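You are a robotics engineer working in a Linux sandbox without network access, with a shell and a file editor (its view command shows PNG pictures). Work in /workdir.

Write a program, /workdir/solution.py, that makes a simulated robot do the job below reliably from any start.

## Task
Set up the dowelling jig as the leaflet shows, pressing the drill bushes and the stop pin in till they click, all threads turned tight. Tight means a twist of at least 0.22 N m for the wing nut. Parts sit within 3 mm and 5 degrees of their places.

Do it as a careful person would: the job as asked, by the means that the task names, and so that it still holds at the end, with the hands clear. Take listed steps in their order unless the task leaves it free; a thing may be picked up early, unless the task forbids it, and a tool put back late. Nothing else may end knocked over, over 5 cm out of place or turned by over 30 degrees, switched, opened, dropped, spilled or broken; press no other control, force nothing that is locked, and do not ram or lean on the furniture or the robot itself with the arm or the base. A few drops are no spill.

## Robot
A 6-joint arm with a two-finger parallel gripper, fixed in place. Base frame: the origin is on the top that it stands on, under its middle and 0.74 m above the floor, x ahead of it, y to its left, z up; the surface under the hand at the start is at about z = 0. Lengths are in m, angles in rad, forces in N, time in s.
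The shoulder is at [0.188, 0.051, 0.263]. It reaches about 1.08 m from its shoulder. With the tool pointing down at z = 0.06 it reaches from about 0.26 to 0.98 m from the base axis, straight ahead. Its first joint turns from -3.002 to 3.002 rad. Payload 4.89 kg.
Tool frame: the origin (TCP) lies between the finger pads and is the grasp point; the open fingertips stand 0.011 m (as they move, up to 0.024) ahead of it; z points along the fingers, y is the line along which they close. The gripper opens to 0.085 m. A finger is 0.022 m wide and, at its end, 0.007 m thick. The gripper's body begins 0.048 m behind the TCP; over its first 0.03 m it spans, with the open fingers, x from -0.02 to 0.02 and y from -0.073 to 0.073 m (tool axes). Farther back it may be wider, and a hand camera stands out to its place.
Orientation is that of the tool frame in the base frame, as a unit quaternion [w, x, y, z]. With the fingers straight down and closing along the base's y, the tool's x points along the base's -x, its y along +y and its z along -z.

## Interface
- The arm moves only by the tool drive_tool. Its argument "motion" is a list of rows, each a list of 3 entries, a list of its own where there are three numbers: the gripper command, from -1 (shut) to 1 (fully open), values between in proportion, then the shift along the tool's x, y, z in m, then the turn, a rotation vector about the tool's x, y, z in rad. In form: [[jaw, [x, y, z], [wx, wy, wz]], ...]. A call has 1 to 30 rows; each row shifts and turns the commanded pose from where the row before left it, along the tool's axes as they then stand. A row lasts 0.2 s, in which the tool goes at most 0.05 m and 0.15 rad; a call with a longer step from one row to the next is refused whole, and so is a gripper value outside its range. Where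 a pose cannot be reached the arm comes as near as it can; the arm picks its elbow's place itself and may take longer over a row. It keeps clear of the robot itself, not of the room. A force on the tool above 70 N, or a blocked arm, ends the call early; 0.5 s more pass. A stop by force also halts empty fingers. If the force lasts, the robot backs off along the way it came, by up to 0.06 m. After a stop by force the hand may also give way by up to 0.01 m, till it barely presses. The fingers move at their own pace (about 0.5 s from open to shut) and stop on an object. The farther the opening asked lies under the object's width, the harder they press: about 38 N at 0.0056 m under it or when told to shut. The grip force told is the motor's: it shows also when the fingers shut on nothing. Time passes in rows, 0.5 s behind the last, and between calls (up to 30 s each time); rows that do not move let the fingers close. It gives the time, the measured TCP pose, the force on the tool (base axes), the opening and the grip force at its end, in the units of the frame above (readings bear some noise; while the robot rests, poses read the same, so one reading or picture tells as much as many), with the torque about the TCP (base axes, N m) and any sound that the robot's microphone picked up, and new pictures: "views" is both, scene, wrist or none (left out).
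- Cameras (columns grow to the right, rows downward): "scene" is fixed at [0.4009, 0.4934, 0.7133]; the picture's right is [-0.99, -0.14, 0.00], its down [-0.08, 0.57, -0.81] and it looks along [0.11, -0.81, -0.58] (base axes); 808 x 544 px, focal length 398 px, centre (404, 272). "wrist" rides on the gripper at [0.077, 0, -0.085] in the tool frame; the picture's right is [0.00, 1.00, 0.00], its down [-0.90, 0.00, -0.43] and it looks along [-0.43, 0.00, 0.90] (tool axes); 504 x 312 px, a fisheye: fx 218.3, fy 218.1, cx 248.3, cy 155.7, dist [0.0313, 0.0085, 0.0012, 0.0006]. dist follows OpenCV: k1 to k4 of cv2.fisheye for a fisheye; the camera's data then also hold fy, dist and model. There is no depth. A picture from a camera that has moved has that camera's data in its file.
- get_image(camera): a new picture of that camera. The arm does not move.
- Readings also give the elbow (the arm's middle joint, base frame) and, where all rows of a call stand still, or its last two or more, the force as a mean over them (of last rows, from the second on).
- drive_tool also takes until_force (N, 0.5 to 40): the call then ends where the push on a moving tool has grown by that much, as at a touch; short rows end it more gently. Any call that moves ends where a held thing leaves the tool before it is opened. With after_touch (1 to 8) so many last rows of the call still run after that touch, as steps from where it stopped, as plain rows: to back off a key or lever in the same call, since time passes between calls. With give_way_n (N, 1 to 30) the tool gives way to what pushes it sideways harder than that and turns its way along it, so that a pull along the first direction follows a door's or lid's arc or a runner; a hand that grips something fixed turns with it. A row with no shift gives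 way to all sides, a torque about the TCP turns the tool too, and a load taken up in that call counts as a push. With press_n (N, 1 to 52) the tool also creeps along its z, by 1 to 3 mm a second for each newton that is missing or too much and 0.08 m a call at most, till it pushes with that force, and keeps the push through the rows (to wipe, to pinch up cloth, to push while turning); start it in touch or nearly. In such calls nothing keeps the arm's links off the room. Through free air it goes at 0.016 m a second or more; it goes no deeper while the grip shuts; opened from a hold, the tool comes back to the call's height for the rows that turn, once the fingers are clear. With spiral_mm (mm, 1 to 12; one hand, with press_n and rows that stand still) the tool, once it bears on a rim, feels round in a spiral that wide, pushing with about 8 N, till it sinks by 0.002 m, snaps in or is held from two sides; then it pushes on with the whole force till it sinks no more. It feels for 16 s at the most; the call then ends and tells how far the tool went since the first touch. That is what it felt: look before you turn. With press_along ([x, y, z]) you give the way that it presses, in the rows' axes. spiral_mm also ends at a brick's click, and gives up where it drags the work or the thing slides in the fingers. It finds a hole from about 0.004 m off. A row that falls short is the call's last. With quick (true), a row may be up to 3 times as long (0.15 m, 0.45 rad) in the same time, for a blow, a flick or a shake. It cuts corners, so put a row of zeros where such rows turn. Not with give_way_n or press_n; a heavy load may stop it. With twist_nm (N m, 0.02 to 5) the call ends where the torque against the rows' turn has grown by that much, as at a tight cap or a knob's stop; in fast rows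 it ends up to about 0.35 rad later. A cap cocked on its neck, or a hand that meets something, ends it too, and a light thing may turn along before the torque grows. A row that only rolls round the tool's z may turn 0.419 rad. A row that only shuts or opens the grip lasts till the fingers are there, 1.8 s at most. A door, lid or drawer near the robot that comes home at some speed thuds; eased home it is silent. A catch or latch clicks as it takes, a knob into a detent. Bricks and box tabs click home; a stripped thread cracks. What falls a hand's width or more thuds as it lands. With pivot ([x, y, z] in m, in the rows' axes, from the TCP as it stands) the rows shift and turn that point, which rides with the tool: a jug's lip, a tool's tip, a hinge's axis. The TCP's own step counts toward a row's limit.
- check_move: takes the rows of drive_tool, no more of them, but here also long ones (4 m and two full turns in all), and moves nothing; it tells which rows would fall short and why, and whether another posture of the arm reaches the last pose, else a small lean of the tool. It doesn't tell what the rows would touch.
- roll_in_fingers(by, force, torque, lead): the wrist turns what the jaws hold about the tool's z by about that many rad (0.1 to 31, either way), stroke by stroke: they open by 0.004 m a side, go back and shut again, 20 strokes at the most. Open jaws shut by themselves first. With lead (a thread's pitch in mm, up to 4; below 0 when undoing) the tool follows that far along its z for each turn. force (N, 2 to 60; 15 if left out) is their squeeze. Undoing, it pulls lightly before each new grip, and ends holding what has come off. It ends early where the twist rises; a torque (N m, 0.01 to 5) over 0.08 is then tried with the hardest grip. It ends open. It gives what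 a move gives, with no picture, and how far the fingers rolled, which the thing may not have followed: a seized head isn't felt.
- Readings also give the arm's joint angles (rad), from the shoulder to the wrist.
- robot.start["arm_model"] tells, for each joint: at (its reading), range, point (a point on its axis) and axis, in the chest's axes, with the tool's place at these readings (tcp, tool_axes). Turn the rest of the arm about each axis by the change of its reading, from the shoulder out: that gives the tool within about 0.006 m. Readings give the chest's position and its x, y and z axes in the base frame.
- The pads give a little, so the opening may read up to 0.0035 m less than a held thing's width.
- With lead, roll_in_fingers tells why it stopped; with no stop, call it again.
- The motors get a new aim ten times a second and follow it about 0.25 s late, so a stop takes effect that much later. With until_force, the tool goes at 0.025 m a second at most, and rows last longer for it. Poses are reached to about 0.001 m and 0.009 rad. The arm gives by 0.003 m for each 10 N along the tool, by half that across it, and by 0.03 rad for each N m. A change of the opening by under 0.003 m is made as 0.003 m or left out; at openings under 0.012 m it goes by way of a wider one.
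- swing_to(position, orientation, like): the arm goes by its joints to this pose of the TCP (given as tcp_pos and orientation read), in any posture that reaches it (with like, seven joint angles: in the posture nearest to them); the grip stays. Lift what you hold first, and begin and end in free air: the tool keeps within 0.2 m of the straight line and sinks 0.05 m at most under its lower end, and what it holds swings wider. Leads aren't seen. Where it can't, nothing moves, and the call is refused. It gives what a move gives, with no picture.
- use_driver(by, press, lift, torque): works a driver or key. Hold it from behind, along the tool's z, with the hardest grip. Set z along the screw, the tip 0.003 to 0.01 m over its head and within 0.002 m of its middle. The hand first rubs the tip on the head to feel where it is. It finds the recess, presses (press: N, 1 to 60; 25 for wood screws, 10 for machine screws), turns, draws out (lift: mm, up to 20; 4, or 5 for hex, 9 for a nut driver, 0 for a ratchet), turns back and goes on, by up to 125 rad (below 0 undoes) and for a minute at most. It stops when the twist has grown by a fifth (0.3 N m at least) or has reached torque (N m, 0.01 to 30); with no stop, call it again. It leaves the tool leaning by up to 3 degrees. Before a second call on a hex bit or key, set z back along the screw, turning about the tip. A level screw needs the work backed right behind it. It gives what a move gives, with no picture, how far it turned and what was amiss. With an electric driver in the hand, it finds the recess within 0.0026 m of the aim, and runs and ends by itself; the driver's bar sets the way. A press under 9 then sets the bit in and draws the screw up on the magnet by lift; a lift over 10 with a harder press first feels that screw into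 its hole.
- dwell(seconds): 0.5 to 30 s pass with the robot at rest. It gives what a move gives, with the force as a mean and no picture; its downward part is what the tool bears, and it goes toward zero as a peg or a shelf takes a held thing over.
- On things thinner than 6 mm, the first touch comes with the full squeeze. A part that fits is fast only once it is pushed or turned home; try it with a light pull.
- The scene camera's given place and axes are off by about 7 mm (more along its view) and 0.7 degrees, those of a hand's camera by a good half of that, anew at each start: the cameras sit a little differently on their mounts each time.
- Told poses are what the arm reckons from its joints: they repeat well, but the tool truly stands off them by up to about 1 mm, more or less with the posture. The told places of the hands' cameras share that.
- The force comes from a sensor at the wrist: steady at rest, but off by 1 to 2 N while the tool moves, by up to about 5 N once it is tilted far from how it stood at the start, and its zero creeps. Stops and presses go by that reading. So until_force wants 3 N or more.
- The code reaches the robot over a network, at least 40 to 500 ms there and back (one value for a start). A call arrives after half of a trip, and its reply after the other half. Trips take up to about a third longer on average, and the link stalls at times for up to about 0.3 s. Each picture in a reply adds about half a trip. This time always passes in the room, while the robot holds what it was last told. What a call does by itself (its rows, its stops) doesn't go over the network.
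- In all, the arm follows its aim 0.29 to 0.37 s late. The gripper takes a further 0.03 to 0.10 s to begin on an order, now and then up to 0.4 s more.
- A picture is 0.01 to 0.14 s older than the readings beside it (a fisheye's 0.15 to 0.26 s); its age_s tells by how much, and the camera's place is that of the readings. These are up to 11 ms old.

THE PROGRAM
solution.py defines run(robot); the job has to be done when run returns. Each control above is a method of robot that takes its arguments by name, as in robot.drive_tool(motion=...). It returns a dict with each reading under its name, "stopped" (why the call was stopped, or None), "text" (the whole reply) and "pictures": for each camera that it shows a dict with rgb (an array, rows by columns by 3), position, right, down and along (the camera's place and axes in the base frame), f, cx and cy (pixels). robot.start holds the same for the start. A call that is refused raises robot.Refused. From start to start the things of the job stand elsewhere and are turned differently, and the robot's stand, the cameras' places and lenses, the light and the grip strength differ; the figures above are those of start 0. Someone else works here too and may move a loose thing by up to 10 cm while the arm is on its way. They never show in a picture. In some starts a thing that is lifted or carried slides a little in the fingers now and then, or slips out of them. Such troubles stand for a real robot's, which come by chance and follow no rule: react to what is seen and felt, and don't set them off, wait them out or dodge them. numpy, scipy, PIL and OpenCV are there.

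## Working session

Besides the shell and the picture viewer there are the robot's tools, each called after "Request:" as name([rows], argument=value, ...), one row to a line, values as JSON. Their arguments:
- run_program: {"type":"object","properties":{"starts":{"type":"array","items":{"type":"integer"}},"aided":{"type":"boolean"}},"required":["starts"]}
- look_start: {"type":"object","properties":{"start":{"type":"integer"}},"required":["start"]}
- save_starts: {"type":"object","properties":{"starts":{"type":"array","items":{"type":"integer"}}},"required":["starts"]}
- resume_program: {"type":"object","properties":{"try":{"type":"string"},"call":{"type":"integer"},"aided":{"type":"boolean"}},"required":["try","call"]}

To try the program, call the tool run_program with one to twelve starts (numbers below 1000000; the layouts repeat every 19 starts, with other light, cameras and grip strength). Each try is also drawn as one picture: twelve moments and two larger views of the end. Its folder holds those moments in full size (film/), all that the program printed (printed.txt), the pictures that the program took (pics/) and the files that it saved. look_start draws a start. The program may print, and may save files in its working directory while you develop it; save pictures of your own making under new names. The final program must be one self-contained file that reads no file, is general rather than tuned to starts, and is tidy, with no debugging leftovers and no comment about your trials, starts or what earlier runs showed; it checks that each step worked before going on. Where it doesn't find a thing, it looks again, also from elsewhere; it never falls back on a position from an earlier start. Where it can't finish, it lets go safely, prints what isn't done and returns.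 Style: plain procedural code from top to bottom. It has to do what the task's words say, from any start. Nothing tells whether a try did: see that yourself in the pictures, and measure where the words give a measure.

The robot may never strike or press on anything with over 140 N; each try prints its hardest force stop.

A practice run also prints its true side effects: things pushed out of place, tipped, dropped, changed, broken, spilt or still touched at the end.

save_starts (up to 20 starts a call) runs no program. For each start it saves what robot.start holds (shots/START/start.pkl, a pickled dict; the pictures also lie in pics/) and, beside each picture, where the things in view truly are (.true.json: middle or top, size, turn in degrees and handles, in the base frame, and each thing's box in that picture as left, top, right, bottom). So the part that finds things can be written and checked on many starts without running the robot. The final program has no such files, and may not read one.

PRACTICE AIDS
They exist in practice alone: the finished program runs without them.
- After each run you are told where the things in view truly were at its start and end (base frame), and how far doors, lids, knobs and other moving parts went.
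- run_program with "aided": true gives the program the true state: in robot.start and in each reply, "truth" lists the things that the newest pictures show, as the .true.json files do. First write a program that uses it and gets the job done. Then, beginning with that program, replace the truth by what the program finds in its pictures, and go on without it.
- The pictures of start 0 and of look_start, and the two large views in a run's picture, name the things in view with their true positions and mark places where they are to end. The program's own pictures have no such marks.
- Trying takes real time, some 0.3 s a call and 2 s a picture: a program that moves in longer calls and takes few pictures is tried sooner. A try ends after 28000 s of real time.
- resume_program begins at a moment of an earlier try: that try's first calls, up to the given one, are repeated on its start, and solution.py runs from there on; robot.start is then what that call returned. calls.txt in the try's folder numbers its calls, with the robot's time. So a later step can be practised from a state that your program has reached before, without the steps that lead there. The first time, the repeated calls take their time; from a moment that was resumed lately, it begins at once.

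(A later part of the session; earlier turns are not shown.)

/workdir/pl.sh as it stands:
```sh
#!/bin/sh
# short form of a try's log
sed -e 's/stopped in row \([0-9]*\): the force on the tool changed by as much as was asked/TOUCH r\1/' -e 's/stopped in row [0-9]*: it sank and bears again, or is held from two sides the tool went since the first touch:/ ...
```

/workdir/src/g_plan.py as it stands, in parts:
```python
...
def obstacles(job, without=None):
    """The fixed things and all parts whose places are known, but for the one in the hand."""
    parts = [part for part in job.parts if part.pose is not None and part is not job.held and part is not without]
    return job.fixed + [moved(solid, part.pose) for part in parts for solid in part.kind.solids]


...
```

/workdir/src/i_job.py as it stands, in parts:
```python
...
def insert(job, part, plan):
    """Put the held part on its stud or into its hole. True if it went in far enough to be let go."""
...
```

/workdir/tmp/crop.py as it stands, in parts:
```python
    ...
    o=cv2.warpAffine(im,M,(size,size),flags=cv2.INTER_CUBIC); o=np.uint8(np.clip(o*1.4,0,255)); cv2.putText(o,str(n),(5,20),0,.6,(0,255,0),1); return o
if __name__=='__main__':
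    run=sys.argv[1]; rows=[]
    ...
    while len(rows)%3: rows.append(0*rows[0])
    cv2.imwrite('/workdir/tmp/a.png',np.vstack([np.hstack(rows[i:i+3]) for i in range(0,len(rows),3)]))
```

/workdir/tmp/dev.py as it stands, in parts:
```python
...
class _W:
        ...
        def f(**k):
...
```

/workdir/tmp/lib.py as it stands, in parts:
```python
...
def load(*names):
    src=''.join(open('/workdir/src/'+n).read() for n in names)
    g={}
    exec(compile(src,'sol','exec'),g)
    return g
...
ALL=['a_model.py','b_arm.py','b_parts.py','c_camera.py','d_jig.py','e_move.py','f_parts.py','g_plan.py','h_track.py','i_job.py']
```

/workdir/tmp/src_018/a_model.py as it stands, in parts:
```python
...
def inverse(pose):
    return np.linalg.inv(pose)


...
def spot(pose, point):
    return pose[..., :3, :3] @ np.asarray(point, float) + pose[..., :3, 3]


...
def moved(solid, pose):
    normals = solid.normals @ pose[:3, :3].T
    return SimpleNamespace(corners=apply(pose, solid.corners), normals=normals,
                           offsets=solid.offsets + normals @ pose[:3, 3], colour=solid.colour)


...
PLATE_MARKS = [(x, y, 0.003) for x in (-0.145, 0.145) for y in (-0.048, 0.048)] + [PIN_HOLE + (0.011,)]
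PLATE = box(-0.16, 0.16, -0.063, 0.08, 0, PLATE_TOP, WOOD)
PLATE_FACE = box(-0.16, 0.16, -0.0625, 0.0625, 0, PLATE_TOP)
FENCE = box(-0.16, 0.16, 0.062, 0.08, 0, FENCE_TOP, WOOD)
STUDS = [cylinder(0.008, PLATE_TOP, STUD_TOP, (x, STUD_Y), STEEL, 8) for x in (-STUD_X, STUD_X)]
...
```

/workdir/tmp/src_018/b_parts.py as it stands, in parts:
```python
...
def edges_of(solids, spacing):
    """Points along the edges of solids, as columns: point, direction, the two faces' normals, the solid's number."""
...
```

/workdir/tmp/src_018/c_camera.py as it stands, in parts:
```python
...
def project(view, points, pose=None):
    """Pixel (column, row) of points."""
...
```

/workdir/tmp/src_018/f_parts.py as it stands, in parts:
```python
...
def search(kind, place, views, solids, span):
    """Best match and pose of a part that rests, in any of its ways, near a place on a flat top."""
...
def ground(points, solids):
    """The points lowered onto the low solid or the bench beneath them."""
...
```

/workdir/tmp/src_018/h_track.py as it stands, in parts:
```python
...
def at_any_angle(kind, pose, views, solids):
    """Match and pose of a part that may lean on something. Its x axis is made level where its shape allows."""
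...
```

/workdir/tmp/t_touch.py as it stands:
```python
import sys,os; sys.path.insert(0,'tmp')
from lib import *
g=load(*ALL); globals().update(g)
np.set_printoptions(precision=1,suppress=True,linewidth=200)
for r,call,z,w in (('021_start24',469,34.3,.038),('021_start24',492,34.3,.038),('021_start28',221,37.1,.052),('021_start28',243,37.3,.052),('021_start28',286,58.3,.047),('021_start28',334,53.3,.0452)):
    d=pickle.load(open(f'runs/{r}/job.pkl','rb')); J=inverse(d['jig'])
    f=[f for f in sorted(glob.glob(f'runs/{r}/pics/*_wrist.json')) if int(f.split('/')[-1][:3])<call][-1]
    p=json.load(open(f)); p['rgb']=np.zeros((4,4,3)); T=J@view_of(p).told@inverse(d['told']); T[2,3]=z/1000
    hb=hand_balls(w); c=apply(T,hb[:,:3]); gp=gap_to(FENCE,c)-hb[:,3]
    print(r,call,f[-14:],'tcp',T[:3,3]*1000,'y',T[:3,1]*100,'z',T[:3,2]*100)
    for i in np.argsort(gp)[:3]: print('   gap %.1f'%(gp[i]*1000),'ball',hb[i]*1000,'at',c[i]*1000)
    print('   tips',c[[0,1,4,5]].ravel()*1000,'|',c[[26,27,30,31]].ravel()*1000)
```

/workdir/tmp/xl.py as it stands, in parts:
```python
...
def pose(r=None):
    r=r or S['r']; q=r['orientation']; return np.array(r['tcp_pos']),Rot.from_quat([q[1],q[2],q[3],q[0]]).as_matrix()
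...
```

```bash
cd /workdir && cat >> tmp/lib.py <<'E'
def pics_of(r):
    "call number -> picture file stem"
    calls=[int(l.split()[0]) for l in open(f'/workdir/runs/{r}/calls.txt') if 'get_image' in l]
    files=[f[:-5] for f in sorted(glob.glob(f'/workdir/runs/{r}/pics/*.json'),key=lambda f:int(f.split('/')[-1].split('_')[0])) if '/000_' not in f and 'true' not in f]
    assert len(calls)==len(files),(len(calls),len(files))
    return dict(zip(calls,files))
def run_job(g,r,call=None):
    d=pickle.load(open(f'/workdir/runs/{r}/job.pkl','rb'))
    job=g['SimpleNamespace'](jig=d['jig'],camera_error=d['err'],camera_told=d['told'],limits=d['limits'],fixed=d['fixed'],held=None)
    job.parts=g['parts_in_order'](job.jig)
    if call:
        for p,st in zip(job.parts,d['states'][max(k for k in d['states'] if k<=call)]): p.__dict__.update(st)
    return job
def run_view(g,job,r,call,opening=.085):
    P=pics_of(r); f=P[max(c for c in P if c<=call)]
    p=json.load(open(f+'.json')); p['rgb']=g['cv2'].imread(f+'.png')[...,::-1]
    v=g['view_of'](p); v.rgb=p['rgb']; v.tool=v.told@g['inverse'](job.camera_told); v.opening=opening
    return g['corrected'](job,v)
E
python3 - <<'E'
s=open('/workdir/tmp/t_touch.py').read()
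a=s.index("    d=pickle"); b=s.index("    hb=")
s=s[:a]+"    job=run_job(g,r,call); J=inverse(job.jig); T=J@run_view(g,job,r,call).tool; T[2,3]=z/1000; f=''\n"+s[b:]
open('/workdir/tmp/t_touch.py','w').write(s)
E
python3 tmp/t_touch.py
```

```text
021_start24 469  tcp [107.4 107.3  34.3] y [-88.1  39.7 -25.6] z [ 23.3 -10.7 -96.7]
   gap 4.5 ball [ 11.  -26.   22.5   0. ] at [131.   84.5  19.3]
   gap 5.6 ball [  7.5 -22.7  18.5   3.8] at [128.6  89.4  22.3]
   gap 6.4 ball [  7.5 -22.7  11.5   3.8] at [127.   90.2  29. ]
   tips [100.4 122.4   7.7  94.2 125.2   5.9  91.3 102.4   7.7  85.2 105.1   5.9] | [133.9 107.3  17.4 140.1 104.6  19.2 124.8  87.3  17.5 131.   84.5  19.3]
021_start24 492  tcp [107.7 106.6  34.3] y [ 87.1 -41.6  26.1] z [ 23.6 -11.1 -96.5]
   gap 3.4 ball [-11.   26.   22.5   0. ] at [131.   83.4  19.4]
   gap 4.6 ball [-7.5 22.7 18.5  3.8] at [128.7  88.4  22.4]
   gap 5.4 ball [-7.5 22.7 11.5  3.8] at [127.   89.2  29.1]
   tips [124.9  86.3  17.5 131.   83.4  19.4 134.3 106.2  17.6 140.4 103.3  19.4] | [ 91.8 102.1   7.6  85.7 105.    5.8 101.2 122.    7.6  95.1 124.9   5.8]
021_start28 221  tcp [-55.3 109.8  37.1] y [-91.5 -40.4  -0.2] z [  5.3 -11.5 -99.2]
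   gap 4.1 ball [11.  33.  20.2  0. ] at [-80.   84.1  18.4]
   gap 5.3 ball [ 7.5 29.7 16.2  3.8] at [-78.6  89.1  21.9]
   gap 6.1 ball [ 7.5 29.7  9.2  3.8] at [-79.   89.9  28.9]
   tips [-82.4 106.9  15.6 -88.8 104.1  15.6 -73.6  87.   18.4 -80.   84.1  18.4] | [-34.9 128.   15.7 -28.5 130.8  15.7 -26.1 108.   18.5 -19.7 110.8  18.5]
021_start28 243  tcp [-56.6 110.9  37.3] y [91.7 39.9  0.6] z [  5.7 -11.7 -99.2]
   gap 5.4 ball [-11.  -33.   20.2   0. ] at [-81.3  85.4  18.5]
   gap 6.6 ball [ -7.5 -29.7  16.2   3.8] at [-79.9  90.4  22. ]
   gap 6.7 ball [ -7.  -34.  -13.8   7. ] at [-85.8  92.6  51.7]
   tips [-27.3 109.   18.8 -20.8 111.8  18.9 -35.9 129.   16.  -29.5 131.8  16. ] | [-74.9  88.2  18.5 -81.3  85.4  18.5 -83.6 108.2  15.7 -90.  105.4  15.7]
021_start28 286  tcp [-58.7 111.   58.3] y [-70.7 -70.7  -0.2] z [  -0.1    0.4 -100. ]
   gap 1.7 ball [11.  30.5 21.1  0. ] at [-72.5  81.7  37.1]
   gap 2.7 ball [ 7.5 27.2 17.1  3.8] at [-72.7  86.5  41.1]
   gap 6.3 ball [ 7.5 27.2 10.1  3.8] at [-72.7  86.5  48.1]
   tips [-83.1 102.2  37.2 -88.1  97.3  37.2 -67.6  86.7  37.1 -72.5  81.7  37.1] | [-49.9 135.5  37.3 -45.  140.4  37.3 -34.4 119.9  37.2 -29.4 124.9  37.3]
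021_start28 334  tcp [-52.8 110.4  53.3] y [ 71.  -70.4   0.2] z [   0.4    0.1 -100. ]
   gap 1.7 ball [-11.   29.6  21.4   0. ] at [-39.4  81.7  31.9]
   gap 2.7 ball [-7.5 26.3 10.4  3.8] at [-39.3  86.5  42.9]
   gap 2.7 ball [-7.5 26.3 17.4  3.8] at [-39.3  86.5  35.9]
   tips [-44.4  86.7  31.9 -39.4  81.7  31.9 -28.9 102.3  32.  -23.9  97.4  32. ] | [-76.5 118.5  31.8 -81.5 123.4  31.8 -61.  134.1  31.9 -66.  139.   31.9]
```

```bash
cd /workdir && cat > tmp/ov.py <<'E'
import sys,os; sys.path.insert(0,'/workdir/tmp')
from lib import *
g=load(*ALL); globals().update(g)
def crop(job,v,P,half=.05,size=420,solids=(),label=''):
    W=spot(job.jig,np.array(P)/1000); c=project(v,W); r=half*v.focal[0]/np.linalg.norm(W-v.pose[:3,3]); k=size/2/r
    M=np.float32([[k,0,size/2-c[0]*k],[0,k,size/2-c[1]*k]])
    o=np.uint8(np.clip(cv2.warpAffine(v.rgb[...,::-1].copy(),M,(size,size),flags=cv2.INTER_CUBIC)*1.3,0,255))
    for s in solids:
        for q in project(v,edges_of([s],.004)[:,:3]): cv2.circle(o,np.int32((q-c)*k+size/2).tolist(),1,(0,255,0),-1)
    cv2.putText(o,label,(5,20),0,.6,(0,255,0),1); return o
def sheet(ims,n=3):
    while len(ims)%n: ims.append(0*ims[0])
    cv2.imwrite('/workdir/tmp/a.png',np.vstack([np.hstack(ims[i:i+n]) for i in range(0,len(ims),n)]))
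if __name__=='__main__':
    r=sys.argv[1]; job=run_job(g,r); ims=[]
    for a in sys.argv[2:]:
        ns,P=a.split('@'); P=[float(x) for x in P.split(',')]
        ims+=[crop(job,run_view(g,job,r,int(n)),P[:3],P[3]/1000 if len(P)>3 else .05,solids=job.fixed[:2],label=n) for n in ns.split(',')]
    sheet(ims)
E
python3 tmp/ov.py 021_start24 455,460,465,477,482,500@140,85,18
```

```text
(no output)
```

View /workdir/tmp/a.png

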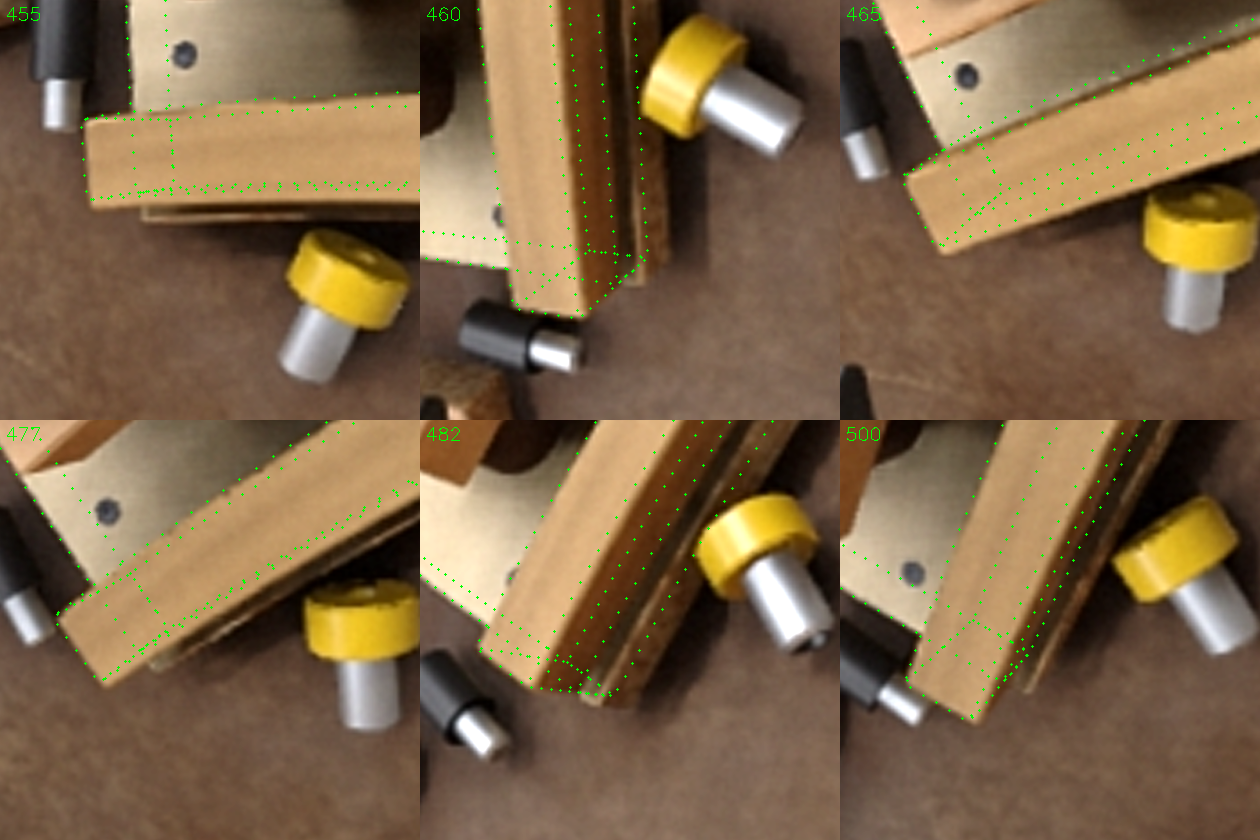

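```bash
cd /workdir && sed -i 's/^PLATE = box(-0.16, 0.16, -0.063, 0.08, 0/PLATE = box(-0.16, 0.16, -0.063, 0.087, 0/; s/^FENCE = box(-0.16, 0.16, 0.062, 0.08, 0/FENCE = box(-0.16, 0.16, 0.0625, 0.081, 0/' src/a_model.py && sed -i 's/solids=job.fixed\[:2\]/solids=[moved(s,job.jig) for s in (PLATE,FENCE)]/' tmp/ov.py && python3 tmp/ov.py 021_start24 455,460,482@145,80,18,30
```

```text
(no output)
```

View /workdir/tmp/a.png

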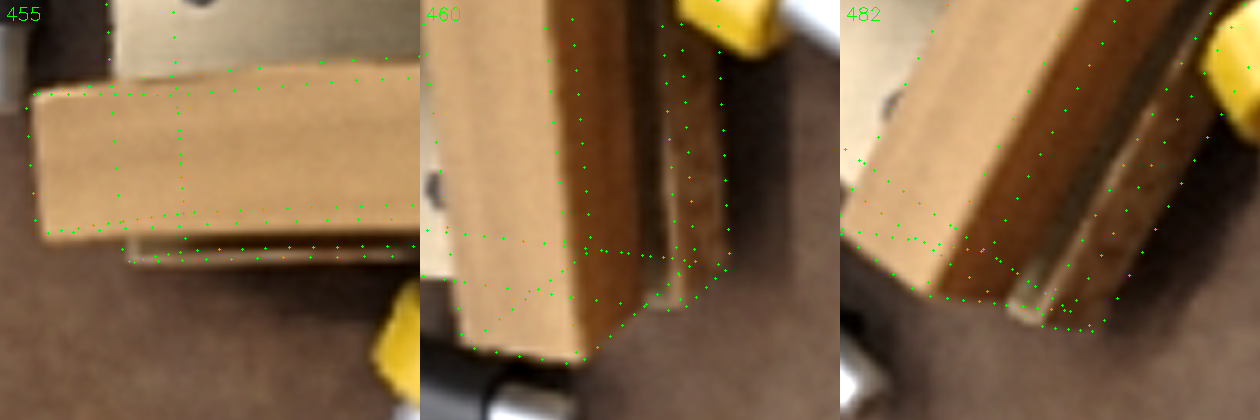

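```bash
cd /workdir && cat > tmp/t_r.py <<'E'
import sys; sys.path.insert(0,'tmp')
from ov import *
np.set_printoptions(precision=2,suppress=True,linewidth=200)
def rests(r,calls,k,P,show=None):
    job=run_job(g,r,calls[-1]); part=job.parts[k]; kind=part.kind; solids=obstacles(job,part)
    views=[run_view(g,job,r,c) for c in calls]; place=ground(spot(job.jig,np.array(P)/1000),solids); out=[]
    for i,rest_ in enumerate(kind.rests):
        kk=SimpleNamespace(**{**vars(kind),'rests':[rest_]}); s,p=search(kk,place,views,solids,.012); out.append(s)
        if show is not None and i in (0,3): show+=[crop(job,v,P,.03,300,[moved(x,p) for x in kind.solids],str(i)) for v in views]
    print(r,calls,np.array(out))
    s,p=search(kind,place,views,solids,.012); s2,p2=at_any_angle(kind,p,views,solids); print('  free',round(s2+.04,2),round(np.degrees(np.arccos(p2[2,2]))))
ims=[]
rests('021_start33',[514,519],5,(10,-134,10),ims)
rests('021_start33',[514,519,525],5,(10,-134,10))
sheet(ims,4)
E
python3 tmp/t_r.py; ./pl.sh 021_start26 | grep "blue bush" | head -4;  grep -h "inspect.*True" runs/021*/printed.txt | sed 's/.*inspect //' | awk '{t=0;for(i=1;i<=NF;i++) if($i=="tilt"){a[++t]=$(i+1)}; if ((a[1]-a[2])^2>16) print}' | cut -c1-130
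```

```text
021_start33 [514, 519] [0.43 0.1  0.06 0.51]
  free 0.5 81
021_start33 [514, 519, 525] [0.46 0.08 0.09 0.49]
  free 0.44 92
 117   146s   candidates blue bush 2  
 626  1158s  > fit blue bush
 636  1172s   inspect blue bush True J[273.9 113.2  16. ] tilt 0 | err [0.3 0.3 0. ] tt 0 sc 0.53
 636  1172s   plan_grasp blue bush direct True hold 0 tilt 0/0 open 12  
stop pin True J[-62.  -32.1  26.1] tilt 24 | err [-2.3  3.3 -1.9] true tilt 6 sc 0.41
red bush True J[   9.9 -134.    10.3] tilt 73 | err [-1.4  2.3 -1.7] true tilt 90 sc 0.46
```

View /workdir/tmp/a.png

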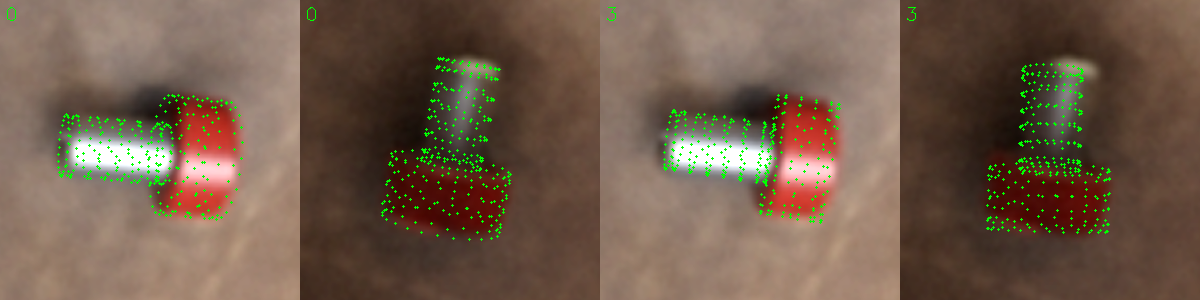

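```bash
cd /workdir && cat build.sh pl.sh && wc -l src/* && cat tmp/dev.py
```

```text
src/f_parts.py: contour matcher (search/refine/hints) works offline on all 19 layouts (tmp/t_fit.py, t_sur.py); false nuts at leaflet corners.
Build: ./build.sh dev (adds tmp/dev.py logging harness) / ./build.sh (final). src: a_model b_arm b_parts c_camera e_move d_jig f_parts g_plan h_track i_job
Nut set down lying rolls onto one wing (21 deg); disturbed nut tips to 122 deg. -> stage nuts upright. tmp/crop.py RUN n,n@x,y,z crops wrist pics (jig mm).
python3 mkres.py RUN@CALL ... [extra.py] builds a resume version (states saved at each locate)
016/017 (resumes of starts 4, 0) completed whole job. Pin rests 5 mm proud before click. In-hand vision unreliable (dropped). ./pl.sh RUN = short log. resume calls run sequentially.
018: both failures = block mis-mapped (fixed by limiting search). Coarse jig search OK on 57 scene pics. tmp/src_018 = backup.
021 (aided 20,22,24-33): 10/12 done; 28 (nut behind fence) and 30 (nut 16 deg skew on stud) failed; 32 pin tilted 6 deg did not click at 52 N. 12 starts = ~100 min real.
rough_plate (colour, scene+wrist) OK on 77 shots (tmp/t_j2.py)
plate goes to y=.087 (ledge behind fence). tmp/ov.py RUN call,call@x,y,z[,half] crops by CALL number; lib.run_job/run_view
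#!/bin/sh
cd /workdir
cat src/a_model.py src/b_arm.py src/b_parts.py src/c_camera.py src/e_move.py src/d_jig.py src/f_parts.py src/g_plan.py src/h_track.py src/i_job.py > solution.py
[ "$1" = dev ] && cat tmp/dev.py $2 >> solution.py
python3 -c "exec(compile(open('solution.py').read(),'s','exec'),{})" && wc -l solution.py
#!/bin/sh
# short form of a try's log
sed -e 's/stopped in row \([0-9]*\): the force on the tool changed by as much as was asked/TOUCH r\1/' -e 's/stopped in row [0-9]*: it sank and bears again, or is held from two sides the tool went since the first touch:/SANK/' -e 's/stopped in row \([0-9]*\): the torque grew by the amount asked/TWIST r\1/' -e "s/'until_force'/uf/" -e "s/'press_n'/pn/" -e "s/, 'spiral_mm'/ sp/" -e 's/true tilt/tt/' runs/$1/printed.txt | cut -c1-${2:-170}
  142 src/a_model.py
  118 src/b_arm.py
  120 src/b_parts.py
   47 src/c_camera.py
  175 src/d_jig.py
  197 src/e_move.py
  151 src/f_parts.py
  108 src/g_plan.py
  130 src/h_track.py
  307 src/i_job.py
 1495 total


# ======== development harness (not part of the final file)
import time as _time, functools as _ft, pickle as _pk
np.set_printoptions(precision=2, suppress=True, linewidth=200)
_S = SimpleNamespace(depth=0, truth=[], job=None, calls=0, t0=_time.time())
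def _log(*a): print('%4d %5.0fs' % (_S.calls, _S.job.reply['time'] if _S.job else 0), ' ' * _S.depth, *a, flush=True)
def _true(part):
    key = part.kind.name.split()[0] if 'bush' in part.kind.name else part.kind.name.split()[-1]
    pose = _S.job.tool @ part.in_hand if _S.job.held is part else part.pose
    if pose is None: return 'no pose'
    c = spot(pose, part.kind.middle); cj = spot(inverse(_S.job.jig), c) * 1000
    tilt = np.degrees(np.arccos(np.clip(pose[2, 2], -1, 1)))
    txt = 'J%s tilt %.0f' % (cj.round(1), tilt)
    ts = [t for t in _S.truth if key in t['name']]
    if ts:
        t = min(ts, key=lambda t: np.linalg.norm(np.array(t['centre']) - c))
        txt += ' | err %s true tilt %s' % (((c - t['centre']) * 1000).round(1), t['tilt'])
        if part.kind in (NUT, BAR): txt += ' dyaw %.1f' % ((np.degrees(yaw_of(pose)) - t['yaw'] + 90) % 180 - 90)
    return txt
def _wrap(name, pre=False):
    f = globals()[name]
    @_ft.wraps(f)
    def g(job, *a, **k):
        part = a[0] if a and hasattr(a[0], 'kind') else None
        if pre: _log('>', name, part.kind.name if part else '')
        _S.depth += 1; _S.last = None
        r = f(job, *a, **k)
        _S.depth -= 1
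        txt = r if isinstance(r, (bool, np.bool_)) or r is None else ''
        if name == 'plan_grasp' and r:
            T = part.pose @ r.spin @ r.grip
            txt = 'direct %s hold %d tilt %.0f/%.0f open %.0f' % (r.direct, [h is r.hold for h in part.kind.holds].index(True), np.degrees(np.arccos(-T[2, 2].clip(-1, 1))), np.degrees(np.arccos(-r.grip[2, 2].clip(-1, 1))), 1000 * (r.opening - r.hold.width))
        if name == 'carry': txt = r[0] is not None
        if name == 'candidates': txt = len(r)
        _log(name, part.kind.name if part else '', txt, _true(part) if part and name not in ('plan_grasp', 'candidates', 'carry') else '', 'sc %s' % (_S.scores if name == 'measure_in_hand' else round(_S.last, 2)) if _S.last is not None and name in ('inspect', 'measure_in_hand', 'measure_on_seat', 'pick') else '')
        return r
    globals()[name] = g
for _n in ('inspect', 'plan_grasp', 'pick', 'insert', 'set_down', 'measure_on_seat', 'press_home', 'run_down', 'bears_on_bar', 'tighten', 'find_jig', 'map_parts', 'candidates'): _wrap(_n)
_wrap('fit', True)
def _keep(name):
    f = globals()[name]
    def g(*a, **k):
        r = f(*a, **k); _S.last = r[0]; _S.scores = getattr(_S, 'scores', [])[-2:] + [round(float(r[0]), 2)]; return r
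    globals()[name] = g
_keep('refine'); _keep('search')
_carry = carry
def carry(job, part, plan, goals, height):
    r = _carry(job, part, plan, goals, height)
    if job.held and _S.truth:
        job.robot.r.get_image and job.robot.get_image(camera='wrist'); _log('carried', r is not None, _true(part))
    else: _log('carried', r is not None, 'held', job.held is not None)
    return r
_find_jig = find_jig
def find_jig(job):
    r = _find_jig(job)
    if r:
        J = inverse(job.jig); b, l = job.fixed[6].corners, job.fixed[7].corners
        txt = 'block %s' % (spot(J, b.mean(0))[:2] * 1000)
        for t in _S.truth:
            if 'leaflet' in t['name']: txt += ' leaflet err %s yaw %.1f' % (((l[[0, 2, 3, 5]].mean(0) - t['centre']) * 1000)[:2], (np.degrees(np.arctan2(*(l[3] - l[0])[1::-1])) - t['yaw'] + 45) % 90 - 45)
        _log(txt)
    return r
_travel = travel
def travel(job, goal):
    r = _travel(job, goal)
    if not r: _log('travel failed', goal[:3, 3] * 1000, joints_for(goal))
    return r
_new_job, _run = new_job, run
class _W:
    def __init__(s, robot): s.r = robot; s.Refused = robot.Refused; s.start = robot.start
    def __getattr__(s, n):
        def f(**k):
            _S.calls += 1
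            try: r = getattr(s.r, n)(**k)
            except s.Refused as e: _log('REFUSED', n, str(e)[:100]); raise
            if r.get('truth'): _S.truth = r['truth']
            if n == 'check_move':
                if 'short' in r['text']: _log('CHK', r['text'][:110])
            elif n != 'get_image':
                extra = [l[:100] for l in r['text'].splitlines() if l.startswith(('heard', 'the tool went', 'out of'))]
                if r['stopped'] or extra or 'press_n' in k or (n == 'drive_tool' and len(k['motion']) == 3 and abs(k['motion'][0][2][2]) > .02):
                    _log('.', {a: b for a, b in k.items() if a not in ('motion', 'press_along')}, 'z %.1f' % (1000 * r['tcp_pos'][2]), 'F', r['contact_force'], 'Tz', r['ft_torque'][2], 'w %.1f' % (1000 * r['width']), 'q %.2f' % r['joint angles'][-1], (r['stopped'] or '').split(';')[0][:90], *extra)
            return r
        return f
def new_job(robot):
    _S.job = _new_job(robot); return _S.job
_STATES = {}
_locate = locate
def locate(job, part):
    if job.held is None: _STATES[_S.calls] = [dict(pose=p.pose, fitted=p.fitted, failed=list(p.failed)) for p in job.parts]
    return _locate(job, part)
RESUME = {}
def _resumed(robot):
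    d = RESUME[min(RESUME, key=lambda t: abs(t - robot.start['time']))]; _S.calls = d['call']
    job = _S.job = SimpleNamespace(robot=robot, parts=[], held=None, jig=d['jig'], fixed=d['fixed'], views=[], heard=[], opening=FULL_OPENING, camera_error=d['err'], limits=d['limits'], camera_told=d['told'])
    note(job, robot.start); job.aim = job.tool; settle(job, job.tool)
    job.parts = parts_in_order(job.jig)
    if d.get('state'):
        for p, st in zip(job.parts, d['state']): p.__dict__.update(st)
    else:
        truth = list(robot.get_image(camera='scene')['truth'])
        for p in job.parts:
            key = p.kind.name.split()[0] if 'bush' in p.kind.name else p.kind.name.split()[-1]
            ts = [t for t in truth if key in t['name']]
            if not ts: continue
            t = min(ts, key=lambda t: np.linalg.norm(np.array(t['centre']) - spot(p.seat, p.kind.middle))); truth.remove(t)
            p.fitted = np.linalg.norm(np.array(t['centre']) - spot(p.seat, p.kind.middle)) < .004
            a = np.radians(t['yaw']); R = about(Z, a) if t['tilt'] < 45 else about(Z, a - (0 if p.kind is NUT else np.pi / 2)) @ LYING
            p.pose = frame(np.array(t['centre']) - R @ p.kind.middle, R)
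    _MAIN(job)
_MAIN = lambda job: assemble(job)
def run(robot):
    try: (_resumed if robot.start['time'] > 0 else _run)(_W(robot))
    finally:
        job = _S.job
        _pk.dump(dict(jig=job.jig, err=job.camera_error, told=job.camera_told, limits=job.limits, fixed=job.fixed, states=_STATES), open('job.pkl', 'wb'))
        print('real %.0f s' % (_time.time() - _S.t0))
```

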